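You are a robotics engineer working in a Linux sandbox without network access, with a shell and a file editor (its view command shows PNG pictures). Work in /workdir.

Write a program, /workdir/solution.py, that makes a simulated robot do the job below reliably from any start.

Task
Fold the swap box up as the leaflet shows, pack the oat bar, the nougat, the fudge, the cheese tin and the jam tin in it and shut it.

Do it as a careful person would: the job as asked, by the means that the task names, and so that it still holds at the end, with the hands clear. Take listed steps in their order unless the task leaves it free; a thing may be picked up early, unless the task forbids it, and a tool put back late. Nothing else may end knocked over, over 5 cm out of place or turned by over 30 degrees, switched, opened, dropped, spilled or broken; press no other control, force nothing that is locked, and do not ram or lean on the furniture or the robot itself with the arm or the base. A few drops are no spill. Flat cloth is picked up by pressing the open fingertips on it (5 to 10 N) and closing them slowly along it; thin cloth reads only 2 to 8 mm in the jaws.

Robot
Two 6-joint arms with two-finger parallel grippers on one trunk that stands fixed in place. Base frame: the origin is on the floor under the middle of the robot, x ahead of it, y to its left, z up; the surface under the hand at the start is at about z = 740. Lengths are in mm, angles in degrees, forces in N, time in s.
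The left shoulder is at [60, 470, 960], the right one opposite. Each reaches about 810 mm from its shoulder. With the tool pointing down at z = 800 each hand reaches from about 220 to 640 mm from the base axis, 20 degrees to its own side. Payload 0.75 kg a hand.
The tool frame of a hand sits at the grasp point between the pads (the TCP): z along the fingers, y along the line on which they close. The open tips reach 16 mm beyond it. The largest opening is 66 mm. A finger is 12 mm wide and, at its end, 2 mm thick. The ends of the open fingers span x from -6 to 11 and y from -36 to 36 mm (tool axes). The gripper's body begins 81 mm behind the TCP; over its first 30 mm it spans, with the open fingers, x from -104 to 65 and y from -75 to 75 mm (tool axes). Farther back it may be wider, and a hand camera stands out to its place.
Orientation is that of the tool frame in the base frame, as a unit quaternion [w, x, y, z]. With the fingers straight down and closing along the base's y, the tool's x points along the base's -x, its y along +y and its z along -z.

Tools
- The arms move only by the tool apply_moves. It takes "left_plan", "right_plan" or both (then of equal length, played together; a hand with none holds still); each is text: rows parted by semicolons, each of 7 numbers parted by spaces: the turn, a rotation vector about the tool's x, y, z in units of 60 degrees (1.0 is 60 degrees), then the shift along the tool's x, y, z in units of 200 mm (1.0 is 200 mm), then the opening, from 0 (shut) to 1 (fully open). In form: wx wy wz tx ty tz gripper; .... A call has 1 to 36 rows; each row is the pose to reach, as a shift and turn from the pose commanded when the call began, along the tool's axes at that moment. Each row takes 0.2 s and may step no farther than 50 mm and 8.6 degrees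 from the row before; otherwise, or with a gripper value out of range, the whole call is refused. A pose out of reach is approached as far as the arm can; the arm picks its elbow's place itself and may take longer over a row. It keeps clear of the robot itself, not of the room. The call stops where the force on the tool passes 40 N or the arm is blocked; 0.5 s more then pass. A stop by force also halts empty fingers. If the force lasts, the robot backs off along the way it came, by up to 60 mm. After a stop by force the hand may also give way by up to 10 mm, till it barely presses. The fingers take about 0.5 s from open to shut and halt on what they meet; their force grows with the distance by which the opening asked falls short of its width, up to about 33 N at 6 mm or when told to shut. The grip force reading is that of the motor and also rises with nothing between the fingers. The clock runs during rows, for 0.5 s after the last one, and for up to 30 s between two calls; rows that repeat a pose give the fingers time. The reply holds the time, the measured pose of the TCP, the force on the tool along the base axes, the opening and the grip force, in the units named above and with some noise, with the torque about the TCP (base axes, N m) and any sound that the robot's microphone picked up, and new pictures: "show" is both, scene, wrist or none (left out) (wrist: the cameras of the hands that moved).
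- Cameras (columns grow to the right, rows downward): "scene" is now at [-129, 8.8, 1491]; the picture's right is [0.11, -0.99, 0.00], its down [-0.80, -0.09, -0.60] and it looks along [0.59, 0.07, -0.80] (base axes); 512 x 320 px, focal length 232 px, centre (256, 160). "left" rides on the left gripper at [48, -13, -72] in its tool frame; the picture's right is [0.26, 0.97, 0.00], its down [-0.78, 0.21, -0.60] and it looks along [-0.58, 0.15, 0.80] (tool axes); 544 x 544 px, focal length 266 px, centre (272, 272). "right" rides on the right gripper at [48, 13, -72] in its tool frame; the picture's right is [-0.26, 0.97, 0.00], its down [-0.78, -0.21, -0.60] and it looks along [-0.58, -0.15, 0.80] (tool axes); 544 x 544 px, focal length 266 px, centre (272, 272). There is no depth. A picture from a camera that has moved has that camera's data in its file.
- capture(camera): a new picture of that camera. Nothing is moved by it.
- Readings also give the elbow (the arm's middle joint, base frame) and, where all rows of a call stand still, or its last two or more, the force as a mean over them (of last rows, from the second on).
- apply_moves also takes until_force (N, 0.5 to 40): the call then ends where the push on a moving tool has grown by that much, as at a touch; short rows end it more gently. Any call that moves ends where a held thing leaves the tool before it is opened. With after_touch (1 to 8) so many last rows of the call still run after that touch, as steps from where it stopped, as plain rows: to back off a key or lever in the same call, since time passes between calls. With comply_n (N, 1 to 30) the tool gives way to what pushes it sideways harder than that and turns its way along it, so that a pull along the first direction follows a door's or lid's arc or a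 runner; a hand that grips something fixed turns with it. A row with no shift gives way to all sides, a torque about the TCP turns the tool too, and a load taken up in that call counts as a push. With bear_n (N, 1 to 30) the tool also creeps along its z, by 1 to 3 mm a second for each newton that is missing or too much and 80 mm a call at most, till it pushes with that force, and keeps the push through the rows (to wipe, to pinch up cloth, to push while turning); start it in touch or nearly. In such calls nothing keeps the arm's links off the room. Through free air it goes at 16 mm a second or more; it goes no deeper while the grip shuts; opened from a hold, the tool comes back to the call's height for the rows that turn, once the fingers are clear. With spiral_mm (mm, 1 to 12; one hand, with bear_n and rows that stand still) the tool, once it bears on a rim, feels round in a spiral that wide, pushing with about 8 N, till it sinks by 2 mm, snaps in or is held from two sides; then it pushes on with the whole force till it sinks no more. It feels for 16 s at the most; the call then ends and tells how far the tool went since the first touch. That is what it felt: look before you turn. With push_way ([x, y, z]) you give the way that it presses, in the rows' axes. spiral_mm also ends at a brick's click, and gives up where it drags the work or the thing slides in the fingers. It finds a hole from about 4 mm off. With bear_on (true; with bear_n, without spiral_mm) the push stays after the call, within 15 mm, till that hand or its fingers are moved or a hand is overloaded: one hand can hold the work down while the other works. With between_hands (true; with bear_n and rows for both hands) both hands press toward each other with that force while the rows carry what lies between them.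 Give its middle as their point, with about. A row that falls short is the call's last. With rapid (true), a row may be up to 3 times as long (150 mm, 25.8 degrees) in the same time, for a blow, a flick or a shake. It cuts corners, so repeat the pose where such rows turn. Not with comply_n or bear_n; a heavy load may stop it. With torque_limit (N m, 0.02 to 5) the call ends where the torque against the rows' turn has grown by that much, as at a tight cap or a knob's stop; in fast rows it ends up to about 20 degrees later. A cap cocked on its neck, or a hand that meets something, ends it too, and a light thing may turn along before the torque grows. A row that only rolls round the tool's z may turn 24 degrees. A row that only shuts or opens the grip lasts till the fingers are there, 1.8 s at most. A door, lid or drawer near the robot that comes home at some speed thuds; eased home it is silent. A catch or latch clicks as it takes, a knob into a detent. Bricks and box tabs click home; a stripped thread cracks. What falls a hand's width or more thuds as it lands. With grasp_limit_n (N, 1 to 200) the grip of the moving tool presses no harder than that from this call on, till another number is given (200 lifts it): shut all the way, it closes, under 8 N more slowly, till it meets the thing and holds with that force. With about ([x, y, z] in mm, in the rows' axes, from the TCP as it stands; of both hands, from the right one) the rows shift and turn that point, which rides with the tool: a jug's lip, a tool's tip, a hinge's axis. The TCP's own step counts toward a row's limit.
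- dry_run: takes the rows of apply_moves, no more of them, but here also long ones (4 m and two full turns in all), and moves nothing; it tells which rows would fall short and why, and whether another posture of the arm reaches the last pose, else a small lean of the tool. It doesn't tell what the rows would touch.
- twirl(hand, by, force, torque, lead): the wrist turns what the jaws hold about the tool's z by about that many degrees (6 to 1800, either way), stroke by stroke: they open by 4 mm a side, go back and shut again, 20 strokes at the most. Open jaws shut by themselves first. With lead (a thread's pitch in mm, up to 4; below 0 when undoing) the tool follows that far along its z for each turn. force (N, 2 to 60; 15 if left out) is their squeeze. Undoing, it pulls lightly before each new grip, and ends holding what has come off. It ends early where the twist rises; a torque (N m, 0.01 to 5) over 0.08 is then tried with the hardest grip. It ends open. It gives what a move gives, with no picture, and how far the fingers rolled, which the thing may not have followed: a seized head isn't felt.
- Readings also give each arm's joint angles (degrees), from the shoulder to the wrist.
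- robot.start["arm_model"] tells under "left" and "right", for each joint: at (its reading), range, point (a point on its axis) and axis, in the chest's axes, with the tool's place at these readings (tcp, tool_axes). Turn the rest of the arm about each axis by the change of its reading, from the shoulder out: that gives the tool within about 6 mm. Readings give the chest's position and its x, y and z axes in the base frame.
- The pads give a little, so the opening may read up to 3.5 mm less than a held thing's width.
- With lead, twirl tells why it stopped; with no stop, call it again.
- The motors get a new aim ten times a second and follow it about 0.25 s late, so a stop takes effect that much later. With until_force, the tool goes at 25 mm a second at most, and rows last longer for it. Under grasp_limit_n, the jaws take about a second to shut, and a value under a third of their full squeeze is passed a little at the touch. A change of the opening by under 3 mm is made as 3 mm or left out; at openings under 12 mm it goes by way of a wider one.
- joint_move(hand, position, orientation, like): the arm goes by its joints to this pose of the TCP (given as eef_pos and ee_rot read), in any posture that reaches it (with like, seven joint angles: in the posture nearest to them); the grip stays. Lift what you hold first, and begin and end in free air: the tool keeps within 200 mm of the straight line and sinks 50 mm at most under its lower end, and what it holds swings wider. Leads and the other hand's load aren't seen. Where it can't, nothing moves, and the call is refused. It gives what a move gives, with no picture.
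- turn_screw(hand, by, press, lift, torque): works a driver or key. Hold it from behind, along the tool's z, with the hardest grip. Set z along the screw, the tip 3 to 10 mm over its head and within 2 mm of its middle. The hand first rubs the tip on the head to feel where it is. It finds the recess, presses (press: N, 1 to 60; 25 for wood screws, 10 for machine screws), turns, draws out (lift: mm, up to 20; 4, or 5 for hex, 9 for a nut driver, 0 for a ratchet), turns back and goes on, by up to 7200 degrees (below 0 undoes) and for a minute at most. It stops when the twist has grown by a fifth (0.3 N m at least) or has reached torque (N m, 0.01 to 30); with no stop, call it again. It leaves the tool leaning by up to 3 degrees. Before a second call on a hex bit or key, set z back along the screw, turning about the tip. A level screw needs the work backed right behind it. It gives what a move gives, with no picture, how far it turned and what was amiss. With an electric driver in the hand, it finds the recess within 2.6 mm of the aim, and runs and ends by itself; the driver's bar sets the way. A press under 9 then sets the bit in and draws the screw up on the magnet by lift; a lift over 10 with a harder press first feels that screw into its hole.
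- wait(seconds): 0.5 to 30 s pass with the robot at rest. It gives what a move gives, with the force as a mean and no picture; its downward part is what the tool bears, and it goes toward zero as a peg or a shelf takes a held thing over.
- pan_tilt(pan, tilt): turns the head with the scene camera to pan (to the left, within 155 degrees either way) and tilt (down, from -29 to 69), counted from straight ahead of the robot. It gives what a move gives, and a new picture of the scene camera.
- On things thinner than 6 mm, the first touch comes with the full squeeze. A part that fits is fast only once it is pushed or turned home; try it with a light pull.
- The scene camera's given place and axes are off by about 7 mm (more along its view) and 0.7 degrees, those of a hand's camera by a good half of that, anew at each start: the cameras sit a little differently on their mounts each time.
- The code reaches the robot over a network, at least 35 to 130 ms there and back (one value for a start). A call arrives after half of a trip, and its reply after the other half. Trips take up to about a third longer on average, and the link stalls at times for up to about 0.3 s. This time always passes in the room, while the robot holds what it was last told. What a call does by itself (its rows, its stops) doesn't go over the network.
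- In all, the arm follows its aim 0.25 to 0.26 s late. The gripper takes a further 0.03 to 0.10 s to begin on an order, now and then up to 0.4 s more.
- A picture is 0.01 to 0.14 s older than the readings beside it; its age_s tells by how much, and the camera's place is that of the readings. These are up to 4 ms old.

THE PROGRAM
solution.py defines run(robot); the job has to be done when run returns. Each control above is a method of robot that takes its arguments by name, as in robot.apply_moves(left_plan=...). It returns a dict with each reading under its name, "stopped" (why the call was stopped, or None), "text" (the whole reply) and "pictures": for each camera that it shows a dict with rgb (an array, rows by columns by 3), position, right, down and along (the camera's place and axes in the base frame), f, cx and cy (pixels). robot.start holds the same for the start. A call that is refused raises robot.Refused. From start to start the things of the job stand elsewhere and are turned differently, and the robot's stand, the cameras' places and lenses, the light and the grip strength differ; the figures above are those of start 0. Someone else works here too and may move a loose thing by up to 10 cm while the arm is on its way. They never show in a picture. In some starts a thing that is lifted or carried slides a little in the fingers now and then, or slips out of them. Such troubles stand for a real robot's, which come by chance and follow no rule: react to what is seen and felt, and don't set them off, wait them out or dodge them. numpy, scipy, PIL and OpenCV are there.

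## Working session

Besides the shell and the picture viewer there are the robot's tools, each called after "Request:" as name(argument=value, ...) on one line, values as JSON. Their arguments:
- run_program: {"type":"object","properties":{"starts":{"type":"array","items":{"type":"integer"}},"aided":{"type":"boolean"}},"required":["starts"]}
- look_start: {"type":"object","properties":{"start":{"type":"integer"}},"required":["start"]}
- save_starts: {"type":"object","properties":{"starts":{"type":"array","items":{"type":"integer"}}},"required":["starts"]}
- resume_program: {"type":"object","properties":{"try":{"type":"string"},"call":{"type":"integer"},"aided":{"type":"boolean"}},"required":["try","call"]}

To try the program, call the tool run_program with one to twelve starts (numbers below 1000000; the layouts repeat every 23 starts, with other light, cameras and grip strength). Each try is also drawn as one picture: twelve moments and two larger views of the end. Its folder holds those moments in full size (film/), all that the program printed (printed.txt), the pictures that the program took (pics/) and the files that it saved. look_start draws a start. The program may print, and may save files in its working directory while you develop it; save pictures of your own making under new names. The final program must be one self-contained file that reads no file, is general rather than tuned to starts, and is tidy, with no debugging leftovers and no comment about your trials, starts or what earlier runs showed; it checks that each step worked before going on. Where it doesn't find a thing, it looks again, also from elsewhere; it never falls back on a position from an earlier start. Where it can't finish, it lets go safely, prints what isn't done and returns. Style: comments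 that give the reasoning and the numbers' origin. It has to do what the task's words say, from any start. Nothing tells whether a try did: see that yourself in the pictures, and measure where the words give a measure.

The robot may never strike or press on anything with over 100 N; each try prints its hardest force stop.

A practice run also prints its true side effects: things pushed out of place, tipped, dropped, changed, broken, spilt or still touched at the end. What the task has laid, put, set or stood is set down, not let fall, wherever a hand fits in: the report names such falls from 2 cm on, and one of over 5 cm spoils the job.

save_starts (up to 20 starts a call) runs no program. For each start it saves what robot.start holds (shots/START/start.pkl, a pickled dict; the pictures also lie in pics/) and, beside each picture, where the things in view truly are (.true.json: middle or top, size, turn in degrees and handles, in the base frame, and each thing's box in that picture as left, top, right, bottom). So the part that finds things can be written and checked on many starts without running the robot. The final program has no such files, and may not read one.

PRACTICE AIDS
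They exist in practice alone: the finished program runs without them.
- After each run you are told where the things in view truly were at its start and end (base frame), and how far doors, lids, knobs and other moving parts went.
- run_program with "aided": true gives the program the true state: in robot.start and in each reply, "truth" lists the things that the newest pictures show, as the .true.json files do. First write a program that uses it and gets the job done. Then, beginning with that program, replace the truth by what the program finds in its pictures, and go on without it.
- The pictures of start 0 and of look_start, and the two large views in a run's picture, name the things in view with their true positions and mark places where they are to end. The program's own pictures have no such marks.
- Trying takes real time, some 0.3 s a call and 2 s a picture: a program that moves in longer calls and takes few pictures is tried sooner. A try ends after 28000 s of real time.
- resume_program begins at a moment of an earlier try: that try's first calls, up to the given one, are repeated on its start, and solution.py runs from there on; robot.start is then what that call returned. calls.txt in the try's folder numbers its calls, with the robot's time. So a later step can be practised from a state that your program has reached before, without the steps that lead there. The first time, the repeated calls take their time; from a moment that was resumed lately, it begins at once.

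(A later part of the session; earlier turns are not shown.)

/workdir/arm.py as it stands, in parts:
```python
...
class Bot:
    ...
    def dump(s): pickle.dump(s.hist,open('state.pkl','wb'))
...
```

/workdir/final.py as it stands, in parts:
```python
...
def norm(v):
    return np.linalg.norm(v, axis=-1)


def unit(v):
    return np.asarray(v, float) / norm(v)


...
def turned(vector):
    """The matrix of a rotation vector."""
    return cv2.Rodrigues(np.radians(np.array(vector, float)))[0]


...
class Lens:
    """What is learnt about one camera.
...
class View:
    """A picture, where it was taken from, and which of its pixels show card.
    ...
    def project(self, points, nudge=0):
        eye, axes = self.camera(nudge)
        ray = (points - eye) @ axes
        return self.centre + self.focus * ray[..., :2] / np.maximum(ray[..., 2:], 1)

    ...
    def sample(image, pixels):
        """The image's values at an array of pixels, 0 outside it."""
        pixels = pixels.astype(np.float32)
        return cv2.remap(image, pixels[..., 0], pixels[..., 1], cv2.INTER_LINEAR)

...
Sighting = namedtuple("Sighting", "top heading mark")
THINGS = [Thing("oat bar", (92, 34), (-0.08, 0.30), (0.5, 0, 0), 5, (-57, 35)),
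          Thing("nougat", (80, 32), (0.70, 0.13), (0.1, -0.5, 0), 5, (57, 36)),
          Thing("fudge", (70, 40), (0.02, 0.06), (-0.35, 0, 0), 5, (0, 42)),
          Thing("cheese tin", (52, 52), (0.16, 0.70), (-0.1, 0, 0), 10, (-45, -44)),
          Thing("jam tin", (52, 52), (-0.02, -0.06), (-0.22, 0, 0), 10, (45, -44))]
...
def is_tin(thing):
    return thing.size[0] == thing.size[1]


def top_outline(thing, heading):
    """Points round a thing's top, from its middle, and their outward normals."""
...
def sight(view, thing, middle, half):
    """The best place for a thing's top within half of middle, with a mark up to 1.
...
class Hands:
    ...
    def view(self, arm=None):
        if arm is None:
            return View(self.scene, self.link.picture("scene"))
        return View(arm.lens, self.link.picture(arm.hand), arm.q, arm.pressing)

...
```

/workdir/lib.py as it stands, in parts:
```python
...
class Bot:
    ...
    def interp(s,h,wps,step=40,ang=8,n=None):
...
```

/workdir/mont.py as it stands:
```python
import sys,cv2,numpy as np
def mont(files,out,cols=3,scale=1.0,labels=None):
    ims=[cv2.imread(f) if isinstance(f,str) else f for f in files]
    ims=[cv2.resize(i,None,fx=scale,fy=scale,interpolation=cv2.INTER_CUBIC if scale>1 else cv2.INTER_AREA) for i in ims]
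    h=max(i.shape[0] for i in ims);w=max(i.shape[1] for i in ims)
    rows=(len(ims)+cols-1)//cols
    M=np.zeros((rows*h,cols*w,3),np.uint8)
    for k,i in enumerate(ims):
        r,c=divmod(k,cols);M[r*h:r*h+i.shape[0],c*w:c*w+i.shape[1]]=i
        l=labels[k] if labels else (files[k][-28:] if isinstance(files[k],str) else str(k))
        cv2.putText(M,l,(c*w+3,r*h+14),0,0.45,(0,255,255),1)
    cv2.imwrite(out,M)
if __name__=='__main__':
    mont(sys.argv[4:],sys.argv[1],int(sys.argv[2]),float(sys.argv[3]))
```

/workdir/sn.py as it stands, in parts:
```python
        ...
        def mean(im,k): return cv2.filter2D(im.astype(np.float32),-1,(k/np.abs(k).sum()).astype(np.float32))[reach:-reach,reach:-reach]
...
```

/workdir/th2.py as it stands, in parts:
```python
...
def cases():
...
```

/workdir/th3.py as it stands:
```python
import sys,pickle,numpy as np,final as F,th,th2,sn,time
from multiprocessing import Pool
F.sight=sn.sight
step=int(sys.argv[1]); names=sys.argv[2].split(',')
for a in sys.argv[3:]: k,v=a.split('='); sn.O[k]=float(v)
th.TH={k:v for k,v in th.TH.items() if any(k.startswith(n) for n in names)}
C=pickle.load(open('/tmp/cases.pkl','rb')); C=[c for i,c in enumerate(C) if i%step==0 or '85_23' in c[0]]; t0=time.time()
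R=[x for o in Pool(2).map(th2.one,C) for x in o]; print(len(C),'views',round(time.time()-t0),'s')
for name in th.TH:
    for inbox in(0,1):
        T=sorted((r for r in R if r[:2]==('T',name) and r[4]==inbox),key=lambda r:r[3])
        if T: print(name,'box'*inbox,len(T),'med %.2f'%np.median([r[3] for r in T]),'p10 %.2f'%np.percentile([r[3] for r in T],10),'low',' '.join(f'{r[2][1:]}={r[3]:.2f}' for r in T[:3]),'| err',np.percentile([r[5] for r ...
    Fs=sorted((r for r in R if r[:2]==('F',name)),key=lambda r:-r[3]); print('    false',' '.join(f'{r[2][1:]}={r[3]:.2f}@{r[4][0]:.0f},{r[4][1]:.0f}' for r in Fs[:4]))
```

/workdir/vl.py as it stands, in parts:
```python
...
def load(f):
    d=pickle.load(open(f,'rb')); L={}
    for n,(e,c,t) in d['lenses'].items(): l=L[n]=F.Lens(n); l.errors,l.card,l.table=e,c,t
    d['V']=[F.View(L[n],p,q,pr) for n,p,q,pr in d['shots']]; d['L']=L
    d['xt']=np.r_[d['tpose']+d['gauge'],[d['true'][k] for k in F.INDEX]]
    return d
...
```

```bash
cd /workdir && cat src/p1.py
```

```text
"""Fold the swap box as the leaflet shows, pack the five things in it and shut it.

The program has three parts:
  * Arm moves a soft arm accurately, by allowing for its friction and its give.
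  * View, fit and measure lay a jointed model of the box over the pictures. The
    flat blank also serves as the target on which arms and cameras are calibrated.
  * Job does the leaflet's steps. Each is a loop: look, act, look whether it worked.

Lengths are in mm, angles in degrees and forces in N.
"""
import re
from collections import namedtuple
from contextlib import suppress
from functools import partial
from itertools import product

import cv2
import numpy as np
from scipy.spatial.transform import Rotation

X, Y, Z = np.eye(3)
TABLE = 740.0


class Trouble(Exception):
    """A move or a look has failed: the hands have to back off and look again."""


# ------------------------------------------------------------------- geometry

def sin(angle):
    return np.sin(np.radians(angle))


def cos(angle):
    return np.cos(np.radians(angle))


def bearing(x, y):
    return np.degrees(np.arctan2(y, x))


def norm(v):
    return np.linalg.norm(v, axis=-1)


def unit(v):
    return np.asarray(v, float) / norm(v)


def level(v):
    """The horizontal part of a vector."""
    return v * (X + Y)


def turned(vector):
    """The matrix of a rotation vector."""
    return cv2.Rodrigues(np.radians(np.array(vector, float)))[0]


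def turn_of(matrix):
    """The rotation vector of a matrix."""
    return Rotation.from_matrix(matrix).as_rotvec(degrees=True)


def frame(fingers, jaws):
    """Tool axes from the way the fingers point and the line on which they close."""
    z = unit(fingers)
    y = unit(jaws - z * (jaws @ z))
    return np.c_[np.cross(y, z), y, z]


def leaning(tilt, heading, roll=0):
    """Tool axes with the fingertips leading by tilt toward heading.

    At roll 0 the jaws are level and the hand's bulky side (-x) is on top.
    """
    ahead = turned(Z * heading)[:, 0]
    axes = frame(ahead * sin(tilt) - Z * cos(tilt), np.cross(Z, ahead))
    return axes @ turned(Z * roll)


# The TCP's place, the tool's axes and the opening. None leaves a part as it is.
Pose = namedtuple("Pose", "p R w", defaults=(None, None, None))
STAY = Pose()
OPEN = 66.0
TIP = 16.0      # from the TCP to the fingertips


def tip_at(point, axes, opening=0, finger=0):
    """The pose with one fingertip (1 or -1, by the tool's y) or their middle at point."""
    return Pose(point - axes @ [0, finger * opening / 2, TIP], axes, opening)


def moved(pose, shift):
    return pose._replace(p=pose.p + shift)


def between(a, b, step, turn):
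    """Even steps from pose a to pose b. An order to shut is given at once."""
    swing = turn_of(a.R.T @ b.R)
    count = max(1, int(np.ceil(max(norm(b.p - a.p) / step, norm(swing) / turn))))
    return [Pose(a.p + (b.p - a.p) * k, a.R @ turned(swing * k),
                 a.w + (b.w - a.w) * k if b.w > 0 else 0)
            for k in np.arange(1, count + 1) / count]


# ------------------------------------------------------------------- the arms

# From robot.start["arm_model"]. The joints are counted as waist, shoulder, elbow,
# forearm roll, wrist pitch and tool roll.
SIDE = {"left": 1, "right": -1}
SHOULDER = {hand: np.array([60.0, 470.0 * side, 960.0]) for hand, side in SIDE.items()}
UPPER_ARM, FOREARM, HAND = 305.94, 300.0, 200.0
CRANK = 11.31       # the elbow sits this far off the upper arm's zero line
LOWEST = np.array([-175, -104, 2, -175, -105, -175])
HIGHEST = np.array([175, 70, 178, 175, 126, 175])
# N m per radian, measured as the give of the tool under a known push.
STIFFNESS = np.array([60.0, 400, 400, 90, 150, 60])
# The front top edge (x, z) of the robot's own deck, as dry_run reports it.
DECK = (175.0, 833.0)


def chain(hand, q):
    """The joints' points and axes, the TCP and the tool's axes at joint angles q."""
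    waist = turned(Z * q[0])
    upper = waist @ [sin(q[1] + CRANK), 0, cos(q[1] + CRANK)]
    elbow = SHOULDER[hand] + upper * UPPER_ARM
    fore = waist @ turned(Y * (q[1] + q[2] - 90))
    wrist = elbow + fore[:, 0] * FOREARM
    rolled = fore @ turned(X * q[3])
    end = rolled @ turned(Y * q[4]) @ turned(X * q[5])
    R = np.c_[-end[:, 2], end[:, 1], end[:, 0]]
    points = np.array([SHOULDER[hand]] * 2 + [elbow] + [wrist] * 3)
    axes = np.array([Z, waist[:, 1], waist[:, 1], fore[:, 0], rolled[:, 1], R[:, 2]])
    return points, axes, wrist + R[:, 2] * HAND, R


def forward(hand, q):
    return chain(hand, q)[2:]


def jacobian(hand, q):
    """The TCP's shift (m) and turn (radians) for a radian of each joint."""
    points, axes, p, _ = chain(hand, q)
    return np.c_[np.cross(axes, p - points) / 1000, axes].T


def inverse(hand, p, R, near=None):
    """Joint angles with the elbow up and the wrist nearest to near, or None."""
    w = p - R[:, 2] * HAND - SHOULDER[hand]
    out, span = np.hypot(*w[:2]), norm(w)
    if not 60 < span < UPPER_ARM + FOREARM - 0.5:
        return None
    corner = (UPPER_ARM ** 2 + span ** 2 - FOREARM ** 2) / (2 * UPPER_ARM * span)
    upper = bearing(out, w[2]) + np.degrees(np.arccos(corner))
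    fore = bearing(out - UPPER_ARM * cos(upper), w[2] - UPPER_ARM * sin(upper))
    waist, shoulder = bearing(*w[:2]), 90 - upper - CRANK
    end = (turned(Z * waist) @ turned(-Y * fore)).T @ np.c_[R[:, 2], R[:, 1], -R[:, 0]]
    wrist = Rotation.from_matrix(end).as_euler("XYX", degrees=True)
    if near is not None:
        both = np.array([wrist, wrist * [1, -1, 1] + [180, 0, 180]])
        both += 360 * np.round((near[3:] - both) / 360) * [1, 0, 1]
        wrist = both[np.abs(both - near[3:]).sum(1).argmin()]
    return np.r_[waist, shoulder, 90 - shoulder - fore, wrist]


def stretched(hand, pose):
    """The pose, leant about its fingertips if that keeps the wrist within 585 mm."""
    out = level(pose.p - pose.R[:, 2] * HAND - SHOULDER[hand])
    lean = np.degrees(max(0, norm(out) - 585) / (HAND + TIP))
    return tip_at(pose.p + pose.R[:, 2] * TIP, turned(np.cross(unit(out), Z) * lean) @ pose.R, pose.w)


def spheres(hand, pose):
    """Middles and radii of spheres that cover fingers (the first ten), hand and forearm."""
    camera = -13 * SIDE[hand]
    rows = [(0, side * (pose.w / 2 + r * 0.45), z, r) for side in (-1, 1)
            for z, r in ((11, 5), (-3, 9), (-22, 15), (-45, 20), (-68, 18))]
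    rows += [(0, y, -93, 16) for y in range(-60, 61, 20)]               # finger rail
    rows += [(0, 0, z, 36) for z in (-125, -150, -185, -215)]           # motors
    rows += [(-83, 0, -122, 29), (-52, 0, -135, 22)]                    # bulky side
    rows += [(52, camera, -80, 15), (30, camera, -85, 10)]              # camera
    rows = np.array(rows, float)
    middles, radii = pose.p + rows[:, :3] @ pose.R.T, rows[:, 3]
    q = inverse(hand, pose.p, pose.R)
    if q is None:
        return middles, radii
    elbow, wrist = chain(hand, q)[0][2:4]
    return np.r_[middles, np.linspace(wrist, elbow, 7)[1:]], np.r_[radii, [28] * 6]


def trailing(q, way, press):
    """How far each joint comes to rest beyond its command, by friction and sag.

    way is 1 for a joint that last turned up and -1 for one that turned down. The
    figures are measured in free air. Those of shoulder and elbow grow with the
    weight that they carry, and a downward press of 22 N takes that weight off.
    """
    upper, fore = sin(q[1] + CRANK), sin(q[1] + q[2])
    up = np.array([-0.13, 0.2 + 0.1 * upper, -0.04, -0.23, -0.24, -0.23])
    down = np.array([0.12, 0.07 + 1.38 * upper + 1.13 * fore, 0.07 + 0.9 * fore,
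                     0.23, 0.27, 0.25])
    down[1:3] = up[1:3] + (down - up)[1:3] * np.clip(1 - press / 22, 0, 1)
    return (up + down) / 2 + (up - down) / 2 * way


class Link:
    """The calls to the robot, its newest readings and the clicks that it has heard."""

    def __init__(self, robot):
        self.robot = robot
        self.last = robot.start
        self.clicks = 0

    def call(self, name, **arguments):
        try:
            self.last = getattr(self.robot, name)(**arguments)
        except self.robot.Refused as refusal:
            raise Trouble(f"{name} was refused: {refusal}") from None
        self.clicks += self.last["text"].count("click")
        return self.last

    def picture(self, camera):
        return self.robot.capture(camera=camera)["pictures"][camera]


class Arm:
    """One arm, moved in calibrated coordinates.

    want is where the tool should be and load the force that it should exert there.
    command is what the robot has been told in order to bring that about.
    """

    def __init__(self, link, hand, lens):
        self.link, self.hand, self.lens = link, hand, lens
        self.other = None
        self.way = np.zeros(6)
        self.carrying = False
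        self.reset()

    def reset(self):
        """After a stop the robot takes the measured pose for the commanded one."""
        self.want, self.command = self.pose, self.reading
        self.load = np.zeros(3)

    @property
    def reading(self):
        last = self.link.last
        axes = Rotation.from_quat(np.roll(last[f"{self.hand}_ee_rot"], -1)).as_matrix()
        return Pose(np.array(last[f"{self.hand}_eef_pos"], float), axes,
                    min(OPEN, last[f"{self.hand}_grip_width"]))

    @property
    def q(self):
        """The joint angles, worked out from the pose, which is read more finely."""
        side = -SIDE[self.hand]
        read = np.delete(self.link.last[f"{self.hand}_joint angles"], 2)
        q = inverse(self.hand, *self.reading[:2], read * [side, 1, 1, side, 1, side])
        return read * [side, 1, 1, side, 1, side] if q is None else q

    @property
    def pose(self):
        p, R = forward(self.hand, self.q + self.lens.errors[:6])
        return Pose(p + self.lens.errors[6:9], R, self.reading.w)

    @property
    def pressing(self):
        return self.load[2] < -1

    def tip(self, finger=0):
        p, R, w = self.pose
        return p + R @ [0, finger * w / 2, TIP]

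    def joints(self, pose, near=None):
        """The joint readings that put the tool at pose, or None."""
        offsets, shift = self.lens.errors[:6], self.lens.errors[6:9]
        q = inverse(self.hand, pose.p - shift, pose.R,
                    None if near is None else near + offsets)
        return None if q is None else q - offsets

    def gap(self, path):
        """The least room between this arm on a path and the other one."""
        theirs, sizes = spheres(self.other.hand, self.other.pose)
        return min((norm(mine[:, None] - theirs) - radii[:, None] - sizes).min()
                   for mine, radii in (spheres(self.hand, pose) for pose in path))

    def room(self, path):
        """The least margin on a path, in degrees or mm. Below 0 it can't be followed.

        A joint needs 8 degrees to its stops for the offsets that go adds. The robot
        keeps about 14 mm between the hand and its deck, and judges by its readings.
        """
        q, least = None, np.inf
        for pose in path:
            q = self.joints(pose, q)
            if q is None:
                return -np.inf
            middles, radii = spheres(self.hand, Pose(*forward(self.hand, q), pose.w))
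            deck = norm(np.maximum(middles[:, [0, 2]] - DECK, 0)) - radii
            least = min(least, *(q - LOWEST - 8), *(HIGHEST - q - 8), deck.min() - 14)
        return least

    def go(self, *poses, step=30, turn=7, load=None, **options):
        """Move through poses, at step mm and turn degrees a row, exerting load."""
        path = [self.want]
        for pose in poses or [STAY]:
            parts = (old if new is None else new for old, new in zip(path[-1], pose))
            path += between(path[-1], Pose(*parts), step, turn)
        load = self.load if load is None else load + np.zeros(3)
        # A sudden change of load would swing the arm into the 40 N stop.
        ramp = 3 if np.abs(load - self.load).max() > 3 else 1
        path = path[1:] + [path[-1]] * (ramp + 1 - len(path))
        if self.gap(path) < min(0, self.gap([self.want]) - 2):
            raise Trouble("the hands would meet")

        q, way = self.joints(self.want, self.q), self.way
        rows, creep = [self.command], 0
        for i, pose in enumerate(path):
            before, q = q, self.joints(pose, q)
            if q is None or before is None:
                raise Trouble("a pose is out of reach")
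            # A joint's friction has changed sides after 0.15 degrees of travel.
            way = np.clip(way + (q - before) / 0.15, -1, 1)
            force = self.load + (load - self.load) * min(1, (i + 1) / ramp)
            p, R = self._aim(q, way, force)
            if "bear_n" in options:     # the robot then sees to the height itself
                creep = p[2] - self._aim(q, way, np.r_[force[:2], self.load[2]])[0][2]
            rows += between(rows[-1], Pose(p - Z * creep, R, pose.w), 48, 8.4)
        self.want, self.load, self.way = path[-1], load, way
        self._send(rows[1:], options)
        if "bear_n" in options:
            self.command = moved(self.command, Z * creep)
            self.take_height()

    def _aim(self, q, way, force):
        """The command under which the arm rests at q and exerts force."""
        give = np.degrees(jacobian(self.hand, q)[:3].T @ force / STIFFNESS)
        return forward(self.hand, q - trailing(q, way, -force[2]) + give)

    def _send(self, rows, options):
        stops = 0
        while rows:
            p, R, _ = self.command
            part = rows[:36]
            table = [np.r_[turn_of(R.T @ row.R) / 60, R.T @ (row.p - p) / 200,
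                           np.clip(row.w / OPEN, 0, 1)] for row in part]
            options[f"{self.hand}_plan"] = ";".join(
                " ".join(f"{value:.5f}" for value in row) for row in table)
            if "bear_n" in options:
                options["push_way"] = list(R.T @ -Z)
            reply = self.link.call("apply_moves", **options)
            stops += bool(reply["stopped"])
            count = self._rows_done(reply, stops) or len(part)
            self.command, rows = part[count - 1], rows[count:]
            if reply["stopped"]:
                # Take up the path again, and the other hand's press, which a stop ends.
                self.command = self.reading._replace(w=self.command.w)
                rows = between(self.command, part[count - 1], 20, 5) + rows
                press = -self.other.load[2]
                self.other.reset()
                if press > 1:
                    self.other.bear(press, settle=3, bear_on=True)

    def _rows_done(self, reply, stops):
        """The row at which a call has ended early for a harmless reason, if it has."""
        text, stopped = reply["text"], reply["stopped"]
        if stopped:
            # Card that springs out of the jaws is reported like a dropped thing, and
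            # a hand that holds the box down can wedge itself as the box shifts.
            row = re.search(r"stopped in row (\d+)", text)
            sprung = "held thing left" in text and not self.carrying
            self.carrying &= "held thing left" not in text
            wedged = f"({self.other.hand} hand)" in stopped and self.other.pressing
            if row and (sprung or wedged) and stops < 3:
                return int(row[1])
            self.other.reset()
        elif "out of reach" in text:
            short = re.search(r"row (\d+):.*?short by ([\d.]+) mm and ([\d.]+) deg", text)
            if short and float(short[2]) < 4 and float(short[3]) < 7:
                return int(short[1])
        else:
            return None
        self.reset()
        raise Trouble(stopped or "a pose is out of reach")

    def take_height(self):
        """Go on from the height at which the tool has come to rest."""
        shift = Z * (self.pose.p[2] - self.want.p[2])
        self.want, self.command = moved(self.want, shift), moved(self.command, shift)

    def by(self, shift, **options):
        self.go(Pose(self.want.p + shift), **options)

    def grip(self, opening, force=200):
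        """Set the opening, and wait until the fingers are there or have met something."""
        self.go(Pose(w=opening), STAY, STAY, grasp_limit_n=force)
        for _ in range(5):
            width = self.pose.w
            if abs(width - opening) < 3:
                return
            self.go(STAY, STAY)
            if abs(self.pose.w - width) < 0.5:
                return

    def bear(self, press, *poses, side=0, settle=6, **options):
        """Press down with a known force, and push sideways with side."""
        self.go(*poses, *[STAY] * settle, load=side - Z * press, bear_n=press, **options)

    def land(self, press=4):
        """Creep down until the tool rests on something."""
        for settle in (9, 4, 4, 4, 4):
            height = self.pose.p[2]
            self.bear(press, settle=settle)
            if abs(self.pose.p[2] - height) < 0.3:
                return

    def drive(self, *poses, within=4, most=25, **options):
        """Go, then lean on what resists, with up to most N, until the tool is there."""
        self.go(*poses, **options)
        for _ in range(3):
            short = self.want.p - self.pose.p
            if norm(short) < within:
                return
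            J = jacobian(self.hand, self.q)[:3]
            force = self.load + 0.7 * np.linalg.solve(J / STIFFNESS @ J.T, short / 1000)
            self.go(load=force * min(1, most / norm(force)))

    def jump(self, pose):
        """Go through free air by the joints, so that the wrist can't wind up."""
        start, end = self.joints(self.want, self.q), self.joints(pose)
        if start is None or end is None:
            raise Trouble("a pose is out of reach")
        count = int(np.abs(end - start).max() / 15) + 1
        floor, path = min(pose.p[2], self.want.p[2]), []
        for q in np.linspace(start, end, count + 1)[1:]:
            p, R = forward(self.hand, q + self.lens.errors[:6])
            p = p + self.lens.errors[6:9]
            path.append(Pose(np.r_[p[:2], max(p[2], floor)], R, pose.w))
        self.go(*path, step=45, turn=8, load=0)
        # Nothing is touched here, so what is missing is an error in command. Up to
        # 2 degrees of it are the wrist's own friction.
        slip = self.pose.R @ self.want.R.T
        slip = slip if norm(turn_of(slip)) > 2 else np.eye(3)
        p, R, w = self.command
        self.command = Pose(p + self.pose.p - self.want.p, slip @ R, w)
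```

```bash
cd /workdir && cat th2.py; cat tv.py; cat th.py | head -30; ls runs/085_start23/looks | tail -30
```

```text
"""benchmark of sight(): true marks and best false marks"""
import sys,pickle,os,numpy as np,final as F,th,cv2
from final import *
from multiprocessing import Pool
def cases():
    seen=set(); C=[]
    for f,d,v in th.records():
        key=(f.split(':')[0],*np.round(v.eye/25).astype(int),*np.round(np.array([t['centre'][:2] for t in d['things'].values()]).ravel()/10))
        if key in seen: continue
        seen.add(key); vis={}
        for name,t_ in th.TH.items():
            t=th.truth(d,name)
            if t is None: vis[name]=None; continue
            pts=t[0]+top_outline(t_,t[1])[0]; px=v.project(pts)
            hid=~(np.abs(px-272)<268).all(1)|(hits(panel_frames(d['box']),v.eye,pts).min(0)<.99)
            for k in(-1,1):
                c=np.array([[0,k*33,16],[0,k*33,-70],[22,k*50,-60],[-25,k*50,-60],[-25,k*33,-45],[25,k*33,-45],[6,k*35,16],[-6,k*35,16]],float); p,R=forward('right',v.q+v.lens.errors[:6])
                hull=cv2.convexHull(v.project(p+v.lens.errors[6:9]+c@R.T).astype(np.float32)); hid|=np.array([cv2.pointPolygonTest(hull,tuple(map(float,q)),False)>0 for q in px])
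            vis[name]=(t,hid.mean(),np.abs(Box(d['box']).local(t[0])[:2]).max()<95,norm(v.eye-t[0]))
        C.append((f,d['shots'][-1],d['lenses']['right'],d['middle'],d['half'],vis))
    return C
def one(c):
    f,(n,p,q,pr),L,mid,half,vis=c; l=Lens(n); l.errors,l.card,l.table=L; v=View(l,p,q,pr); o=[]
    for name,t in th.TH.items():
        s=F.sight(v,t,mid,(130,130) if half[0]<140 else half); x=vis[name]; hit=x is not None and norm((s.top-x[0][0])[:2])<25
        if not hit: o.append(('F',name,f,s.mark,s.top))
        if x and x[1]<.06 and x[0][2]<5 and x[3]<450:
            s=F.sight(v,t,x[0][0]+[5,-7,0],(24,24)); o.append(('T',name,f,s.mark,x[2],norm((s.top-x[0][0])[:2]),0 if is_tin(t) else abs((s.heading-x[0][1]+90)%180-90),x[3]))
    return o
if __name__=='__main__':
    if not os.path.exists('/tmp/cases.pkl') or 'new' in sys.argv: pickle.dump(cases(),open('/tmp/cases.pkl','wb'))
    C=pickle.load(open('/tmp/cases.pkl','rb')); R=[x for o in Pool(2).map(one,C) for x in o]; print(len(C),'views')
    for name in th.TH:
        for inbox in(0,1):
            T=sorted((r for r in R if r[:2]==('T',name) and r[4]==inbox),key=lambda r:r[3])
            if T: print(name,'box'*inbox,len(T),'med %.2f'%np.median([r[3] for r in T]),'low',' '.join(f'{r[2][1:]}={r[3]:.2f}' for r in T[:3]),'| err',np.percentile([r[5] for r in T],(50,100)).round(1),np.max([r[6] for r in T]).round())
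        Fs=sorted((r for r in R if r[:2]==('F',name)),key=lambda r:-r[3]); print('    false',' '.join(f'{r[2][1:]}={r[3]:.2f}@{r[4][0]:.0f},{r[4][1]:.0f}' for r in Fs[:4]))
import sys,pickle,numpy as np,cv2,th,final as F
from final import *
from mont import mont
C={c[0][1:]:c for c in pickle.load(open('/tmp/cases.pkl','rb'))}; ims=[]
for a in sys.argv[1:]:
    k,name=a.split('='); f,(n,p,q,pr),L,mid,half,vis=C[k]; l=Lens(n); l.errors,l.card,l.table=L; v=View(l,p,q,pr)
    wide=name.endswith('!'); t=[t for t in THINGS if t.name.startswith(name.strip('!'))][0]
    s=sight(v,t,mid,(130,130) if half[0]<140 else half) if wide else sight(v,t,vis[t.name][0][0],(24,24))
    px=v.project(s.top+top_outline(t,s.heading)[0]); im=p['rgb'][:,:,::-1].copy(); c=px.mean(0); r=max(50,np.abs(px-c).max()*1.5); z=150/r
    im=cv2.warpAffine(im,np.array([[z,0,150-c[0]*z],[0,z,150-c[1]*z]]),(300,300),flags=cv2.INTER_CUBIC)
    for q in px: cv2.circle(im,tuple(np.round((q-c)*z+150).astype(int).tolist()),1,(255,0,255),-1)
    ims.append(im)
mont(ims,'/tmp/m.png',5,1,sys.argv[1:])
import vl,glob,pickle,numpy as np,final as F
from final import *
TH={t.name:t for t in THINGS}
def records(runs='0[89][0-9]'):
    for f in sorted(glob.glob(f'runs/{runs}_start*/looks/*thing.pkl')):
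        d=pickle.load(open(f,'rb'))
        if not d['shots']: continue
        n,p,q,pr=d['shots'][-1]; l=F.Lens(n); l.errors,l.card,l.table=d['lenses'][n]
        yield f[5:].replace('_start','_').replace('/looks/',':').replace('_thing.pkl',''),d,F.View(l,p,q,pr)
def truth(d,name):
    t=d['things'].get(name)
    if t is None: return None
    return np.r_[np.array(t['centre'][:2])+d['gauge'][:2],t['centre'][2]+9],t['yaw']+d['gauge'][2],t.get('tilt',0)
if __name__=='__main__':
    S={}
    for f,d,v in records():
        for name,th in TH.items():
            t=truth(d,name)
            if t is None or t[2]>5: continue
            pts,nr=top_outline(th,t[1]); px=v.project(t[0]+pts)
            if not(np.abs(px-272)<268).all() or norm(v.eye-t[0])>480: continue
            s=sight(v,th,t[0],(4,4)); pts,nr=top_outline(th,s.heading)
            if norm(s.top-t[0])>6 or (not is_tin(th) and abs((s.heading-t[1]+90)%180-90)>5): continue
            tone=np.dstack([v.light,v.hue-v.lens.table]).astype(np.float32)
            i=v.sample(tone,v.project(s.top+pts-2*nr)[None])[0]; o=v.sample(tone,v.project(s.top+pts+2*nr)[None])[0]
            if (i[:,0]<np.log(50)).mean()>.2 and name!='oat bar' and name!='nougat': continue
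            inbox=np.abs(Box(d['box']).local(t[0])[:2]).max()<95
            S.setdefault((name,inbox),[]).append(np.r_[np.median(i,0),np.median(i-o,0)[0],s.mark])
    np.set_printoptions(precision=2)
    for k,v in sorted(S.items()):
0686_thing.pkl
0688_thing.pkl
0691_thing.pkl
0692_thing.pkl
0694_thing.pkl
0696_thing.pkl
0698_thing.pkl
0700_thing.pkl
0702_thing.pkl
0704_thing.pkl
0706_thing.pkl
0709_thing.pkl
0710_thing.pkl
0712_thing.pkl
0714_thing.pkl
0716_thing.pkl
0718_thing.pkl
0720_thing.pkl
0722_thing.pkl
0724_thing.pkl
0726_look.pkl
0729_thing.pkl
0731_thing.pkl
0733_thing.pkl
0735_thing.pkl
0737_thing.pkl
0739_thing.pkl
0741_thing.pkl
0744_thing.pkl
0745_thing.pkl
```

```bash
cd /workdir && OMP_NUM_THREADS=1 timeout 500 python3 th3.py 5 fud
```

```text
123 views 33 s
fudge  36 med 0.87 p10 0.63 low 85_23:0614=0.53 85_23:0684=0.59 85_23:0610=0.62 | err [ 2.2 11. ] 4.0
fudge box 13 med 0.88 p10 0.86 low 85_27:0578=0.84 84_18:0623=0.85 83_9:0593=0.86 | err [1.4 4.1] 3.0
    false 82_4:0166=0.81@472,-257 84_12:0601=0.77@388,-195 83_9:0538=0.77@363,-200 82_4:0068=0.76@366,-154
```

```bash
cd /workdir && cat > tv2.py <<'E'
import sys,pickle,numpy as np,cv2,th,final as F,sn
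from final import *
from mont import mont
C={c[0][1:]:c for c in pickle.load(open('/tmp/cases.pkl','rb'))}; ims=[];lab=[]
for a in sys.argv[1:]:
    k,name=a.split('='); f,(n,p,q,pr),L,mid,half,vis=C[k]; l=Lens(n); l.errors,l.card,l.table=L; v=View(l,p,q,pr)
    wide=name.endswith('!'); t=[t for t in THINGS if t.name.startswith(name.strip('!'))][0]
    s=sn.sight(v,t,mid,(130,130) if half[0]<140 else half) if wide else sn.sight(v,t,vis[t.name][0][0],(24,24))
    px=v.project(s.top+top_outline(t,s.heading)[0]); im=p['rgb'][:,:,::-1].copy(); c=px.mean(0); r=max(40,np.abs(px-c).max()*1.6); z=150/r
    im=cv2.warpAffine(im,np.array([[z,0,150-c[0]*z],[0,z,150-c[1]*z]]),(300,300),flags=cv2.INTER_CUBIC)
    for q in px: cv2.circle(im,tuple(np.round((q-c)*z+150).astype(int).tolist()),1,(255,0,255),-1)
    ims.append(im); lab.append(f'{a} {s.mark:.2f} o{F.sight(v,t,s.top,(4,4)).mark:.2f}')
mont(ims,'/tmp/m.png',4,1,lab)
E
python3 tv2.py 82_4:0166=fud! 84_12:0601=fud! 83_9:0538=fud! 82_4:0068=fud! 85_23:0614=fud 85_23:0684=fud 85_23:0610=fud 85_23:0619=fud
```

```text
(no output)
```

View /tmp/m.png

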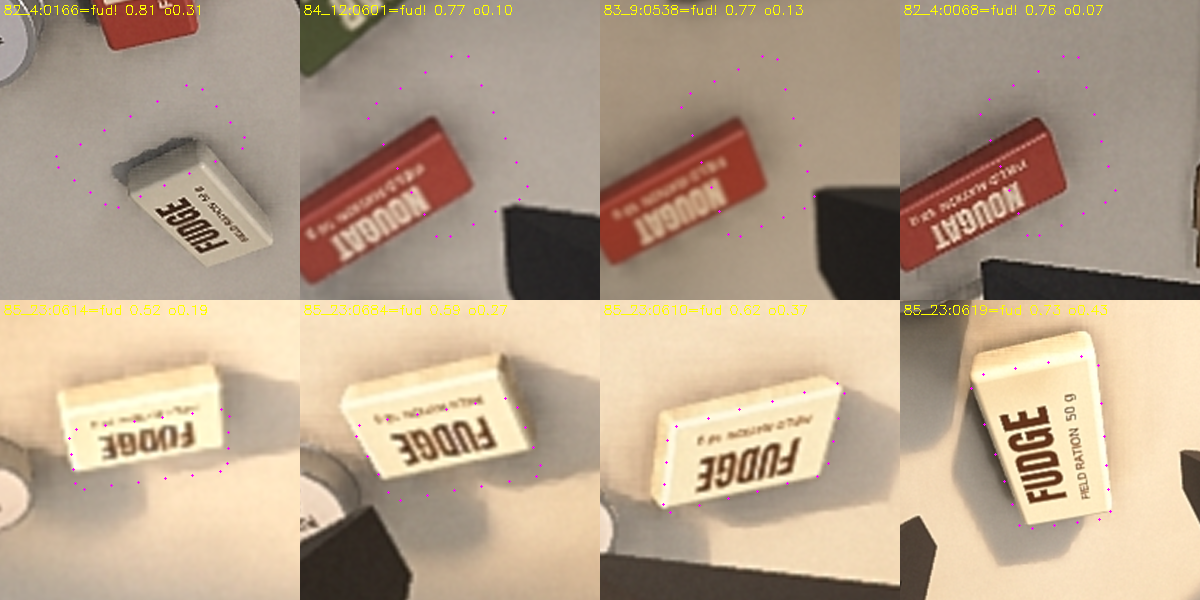

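```bash
cd /workdir && cat > rl.py <<'E'
import sys,pickle,numpy as np,cv2,th,final as F,sn
from final import *
from mont import mont
C=pickle.load(open('/tmp/cases.pkl','rb')); ims=[]
for t in THINGS:
    acc=[]
    c=sorted([c for c in C if c[5][t.name] and c[5][t.name][1]==0 and c[5][t.name][0][2]<3],key=lambda c:c[5][t.name][3])[:24]
    for f,(n,p,q,pr),L,mid,half,vis in c:
        l=Lens(n); l.errors,l.card,l.table=L; v=View(l,p,q,pr); T=vis[t.name][0]
        s=sn.sight(v,t,T[0],(8,8))
        a,b=np.meshgrid(np.arange(-200,200)/4,-np.arange(-120,120)/4)
        im=v.sample(p['rgb'][:,:,::-1].copy(),v.project(s.top+np.dstack([a,b,0*a])@turned(Z*s.heading).T)).astype(np.float32)
        if s.mark>.75: acc.append(im)
    ref=acc[0].mean(2); out=[]
    for im in acc:
        M=np.eye(2,3,dtype=np.float32); m=np.zeros(ref.shape,np.uint8); m[60:180,110:290]=1
        try: cc,M=cv2.findTransformECC(ref,im.mean(2),M,cv2.MOTION_AFFINE,(3,60,1e-4),m,9)
        except: continue
        if cc>.8: out.append(cv2.warpAffine(im,M,(400,240),flags=cv2.INTER_LINEAR|cv2.WARP_INVERSE_MAP))
    print(t.name,len(acc),len(out)); ims.append(np.median(out,0).astype(np.uint8))
pickle.dump(ims,open('/tmp/labels.pkl','wb'))
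mont(ims,'/tmp/m.png',3,1,['']*5)
E
OMP_NUM_THREADS=1 python3 rl.py
```

```text
oat bar 15 15
nougat 24 24
fudge 24 24
cheese tin 22 14
jam tin 24 19
```

View /tmp/m.png

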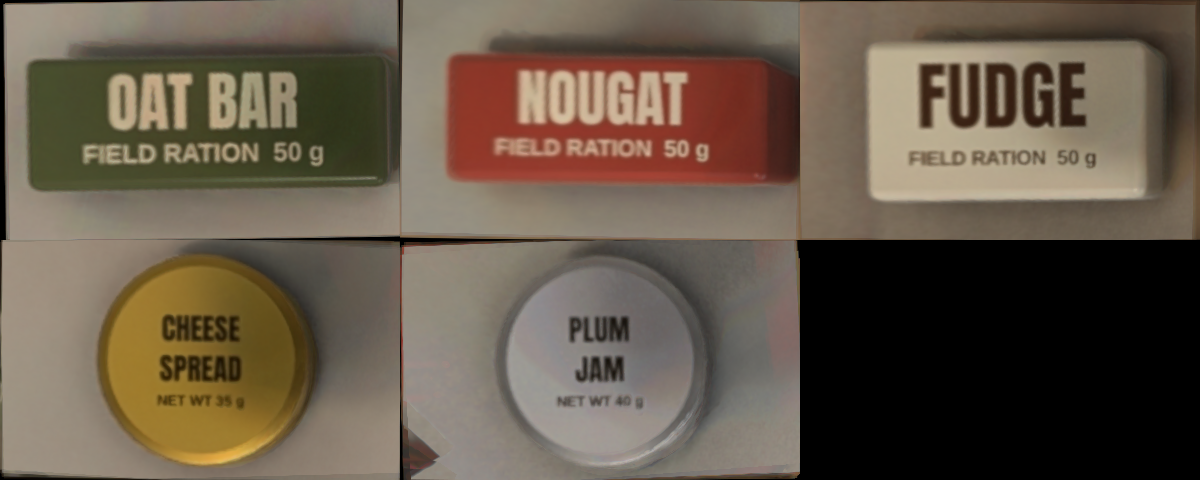

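```bash
cd /workdir && cp sn.py sn_old.py && cat > sn.py <<'E'
from final import *
import final as F
cv2.setNumThreads(1)
LINES={"oat bar":[("OAT BAR",48,14,5),("FIELD RATION  50 g",61,6,-8.5)],"nougat":[("NOUGAT",42,13.5,5.5),("FIELD RATION  50 g",53,5.5,-7.5)],
 "fudge":[("FUDGE",42,16.5,6.3),("FIELD RATION  50 g",47,5,-10)],
 "cheese tin":[("CHEESE",19.5,6.5,7.8),("SPREAD",20,6.5,-2.2),("NET WT 35 g",21.5,3.5,-10.5)],"jam tin":[("PLUM",15,6.5,7.8),("JAM",12,6.5,-2.2),("NET WT 40 g",21.5,3.5,-10.5)]}
O=dict(blur=.8,tb=1.0,hp=4,stroke=.18,margin=4,tinm=9,turn=6,pitch=1.0,gate=.5)
def label(thing):
    k=4; L,W=thing.size
    sheet=np.zeros((W*k,L*k),np.uint8)
    for text,w,h,up in LINES[thing.name]:
        rows,cols=np.nonzero(cv2.putText(np.zeros((200,1600),np.uint8),text,(5,120),cv2.FONT_HERSHEY_SIMPLEX,4,1))
        s=h*O['stroke']
        x=np.interp(cols,(cols.min(),cols.max()),(L-w+s,L+w-s))*k/2; y=np.interp(rows,(rows.min(),rows.max()),(W+h-s,W-h+s))*k/2+up*k
        one=np.zeros_like(sheet); one[y.astype(int),x.astype(int)]=1
        n=max(2,round(s*k)); sheet|=cv2.dilate(one,np.ones((n,n)))
    return cv2.resize(sheet.astype(np.float32),None,fx=1/k,fy=1/k,interpolation=cv2.INTER_AREA)
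def band(im,blur): return cv2.GaussianBlur(im,(0,0),blur)-cv2.GaussianBlur(im,(0,0),O['hp'])
def sight(view,thing,middle,half):
    hue,ink=np.array(thing.hue),np.array(thing.ink)
    whole=np.dstack([view.light,view.hue-view.lens.table]).astype(np.float32)
    r=int(norm(np.array(half))+thing.size[0]/2); x,y=np.meshgrid(*[np.arange(-r,r+1.)]*2)
    tone=view.sample(whole,view.project(middle+np.dstack([x,y,0*x])))
    off=(tone[...,1:]-hue)@np.c_[unit(hue),unit(hue)[::-1]*[1,-1]]
    like=(np.exp(-.5*norm(off/(.05+np.array([.45,.12])*norm(hue)))**2)*(tone[...,0]>(np.percentile(view.light,90)-1.3 if ink[0]<0 else 0))).astype(np.float32)
    f=band((tone@unit(ink)).astype(np.float32),O['blur'])
    m=int(O['tinm'] if is_tin(thing) else O['margin']); my=m if is_tin(thing) else m-2
    t=band(label(thing),O['tb'])[my:-my,m:-m]; H,W=t.shape
    def at(h):
        M=cv2.getRotationMatrix2D((r,r),h,1); a,b=(cv2.warpAffine(im,M,im.shape) for im in (f,like))
        marks=cv2.matchTemplate(a,t,cv2.TM_CCOEFF_NORMED)
        marks*=np.clip(cv2.blur(b,(W,H),anchor=(0,0))[:1-H,:1-W]/O['gate'],0,1)
        j,i=np.unravel_index(marks.argmax(),marks.shape)
        return Sighting(middle+turned(Z*h)@[i+(W-1)/2-r,j+(H-1)/2-r,0],h,marks.max())
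    best=max(map(at,np.arange(0,360,O['turn'])),key=lambda s:s.mark)
    return max(map(at,best.heading+np.arange(-3,3.1,1.5)),key=lambda s:s.mark)
if __name__=='__main__':
    import pickle; from mont import mont
    ims=pickle.load(open('/tmp/labels.pkl','rb')); o=[]
    for im,t in zip(ims,THINGS):
        l=cv2.resize(label(t)[::-1],None,fx=4,fy=4); h,w=l.shape; im=im.copy(); im[120-h//2:120+h//2,200-w//2:200+w//2,0]=l*255; o.append(im)
    mont(o,'/tmp/m.png',3,1,['']*5)
E
python3 sn.py; OMP_NUM_THREADS=1 timeout 570 python3 th3.py 5 fud
```

```text
123 views 33 s
fudge  36 med 0.73 p10 0.64 low 85_23:0614=0.45 85_23:0620=0.64 82_6:0059=0.64 | err [ 2.3 11.3] 2.0
fudge box 13 med 0.70 p10 0.67 low 85_26:0582=0.66 83_8:0595=0.67 85_28:0547=0.67 | err [0.9 2.6] 1.0
    false 83_10:0514=0.46@192,-42 85_23:0608=0.45@188,268 83_1:0580=0.44@641,-91 84_14:0559=0.44@193,238
```

View /tmp/m.png

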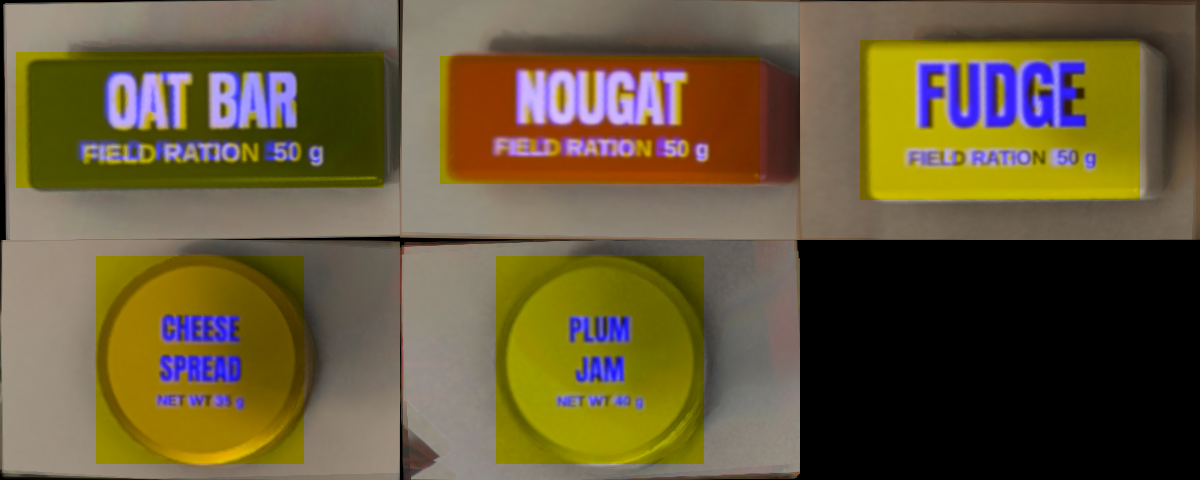

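```bash
cd /workdir && export OMP_NUM_THREADS=1; timeout 570 python3 th3.py 5 oat,nou,che,jam; for o in "hp=3" "tb=1.4 blur=1.1" "margin=6 stroke=.16"; do echo $o; timeout 200 python3 th3.py 7 fud,jam $o; done
```

```text
123 views 141 s
oat bar  20 med 0.80 p10 0.78 low 83_10:0514=0.78 82_6:0059=0.78 85_24:0523=0.78 | err [1.7 3.5] 1.0
oat bar box 20 med 0.79 p10 0.75 low 82_7:0197=0.72 84_1:0586=0.75 85_27:0578=0.75 | err [1.5 3.9] 2.0
    false 84_1:0616=0.39@192,-380 83_1:0580=0.37@576,-520 85_23:0610=0.36@276,-530 81_3:0521=0.35@192,-170
nougat  26 med 0.75 p10 0.67 low 82_6:0059=0.60 85_29:0549=0.65 84_12:0601=0.67 | err [1.7 3.3] 2.0
nougat box 20 med 0.79 p10 0.76 low 84_16:0598=0.56 85_23:0608=0.70 84_16:0633=0.76 | err [1.5 2.2] 2.0
    false 85_23:0610=0.40@430,-486 83_8:0577=0.40@439,-583 85_32:0578=0.39@450,-496 84_17:0614=0.38@453,-495
cheese tin  32 med 0.92 p10 0.89 low 84_10:0550=0.45 83_10:0599=0.56 84_7:0563=0.84 | err [1.6 4.4] 0
cheese tin box 16 med 0.89 p10 0.82 low 85_30:0577=0.77 84_14:0616=0.81 84_1:0642=0.83 | err [1.5 3.5] 0
    false 82_6:0059=0.49@300,-337 85_23:0608=0.41@370,164 83_8:0595=0.41@335,161 85_23:0587=0.40@342,166
jam tin  40 med 0.89 p10 0.79 low 85_23:0610=0.64 85_23:0612=0.65 85_23:0684=0.67 | err [1.7 3.4] 0
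jam tin box 7 med 0.87 p10 0.86 low 84_14:0616=0.85 85_30:0577=0.86 84_19:0698=0.87 | err [1.5 2.7] 0
    false 84_18:0587=0.55@432,-160 82_7:0055=0.54@602,248 85_23:0608=0.50@536,187 84_19:0670=0.49@300,-192
hp=3
93 views 50 s
fudge  31 med 0.69 p10 0.62 low 85_23:0614=0.44 82_9:0179=0.62 85_23:0620=0.62 | err [2.3 3.5] 2.0
fudge box 10 med 0.67 p10 0.65 low 83_8:0602=0.62 85_27:0564=0.65 84_7:0577=0.65 | err [0.9 3.4] 1.0
    false 85_23:0634=0.43@771,-75 85_23:0608=0.43@188,268 85_26:0522=0.43@342,-388 84_18:0626=0.42@308,-385
jam tin  22 med 0.85 p10 0.70 low 85_23:0610=0.65 85_23:0612=0.67 85_23:0684=0.69 | err [1.7 4.4] 0
jam tin box 4 med 0.89 p10 0.88 low 84_14:0616=0.88 81_11:0562=0.89 85_28:0576=0.90 | err [1.2 2.1] 0
    false 85_23:0634=0.48@822,-298 83_8:0602=0.47@618,163 85_23:0608=0.47@529,200 85_23:0616=0.47@778,-246
tb=1.4 blur=1.1
93 views 48 s
fudge  31 med 0.75 p10 0.68 low 85_23:0614=0.51 85_23:0620=0.66 85_23:0619=0.66 | err [ 2.3 11.3] 2.0
fudge box 10 med 0.71 p10 0.69 low 83_8:0602=0.66 85_27:0564=0.69 84_17:0626=0.70 | err [0.9 3.4] 1.0
    false 85_23:0608=0.48@188,268 85_23:0587=0.46@435,164 85_26:0522=0.46@342,-388 82_8:0209=0.46@254,-158
jam tin  22 med 0.90 p10 0.70 low 85_23:0610=0.66 85_23:0612=0.67 85_23:0684=0.68 | err [1.7 4.4] 0
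jam tin box 4 med 0.90 p10 0.86 low 84_14:0616=0.85 85_28:0576=0.89 81_11:0562=0.90 | err [1.2 2.1] 0
    false 85_23:0608=0.55@534,189 84_19:0670=0.54@300,-193 85_23:0634=0.51@821,-298 85_23:0616=0.51@777,-245
margin=6 stroke=.16
93 views 48 s
fudge  31 med 0.73 p10 0.65 low 85_23:0614=0.47 82_9:0179=0.62 85_23:0619=0.65 | err [2.3 3.5] 2.0
fudge box 10 med 0.72 p10 0.69 low 83_8:0602=0.65 84_7:0577=0.69 85_27:0564=0.71 | err [0.9 3.4] 1.0
    false 83_1:0578=0.45@238,-398 85_23:0608=0.44@188,267 85_31:0513=0.43@267,-106 85_25:0520=0.43@253,-102
jam tin  22 med 0.88 p10 0.69 low 85_23:0610=0.65 85_23:0612=0.66 85_23:0684=0.68 | err [1.7 4.2] 0
jam tin box 4 med 0.90 p10 0.87 low 84_14:0616=0.86 85_28:0576=0.90 81_11:0562=0.90 | err [1.2 1.9] 0
    false 85_23:0634=0.50@822,-298 84_19:0670=0.49@413,-201 85_23:0608=0.48@551,60 83_8:0602=0.48@618,163
```

```bash
cd /workdir && export OMP_NUM_THREADS=1; python3 -c "import cv2,PIL;print(cv2.__version__,PIL.__version__)"; python3 tv2.py 84_10:0550=che 83_10:0599=che 85_23:0614=fud 84_16:0598=nou 84_18:0587=jam! 82_6:0059=che! 85_23:0610=jam 82_6:0059=nou
```

```text
4.12.0 12.3.0
```

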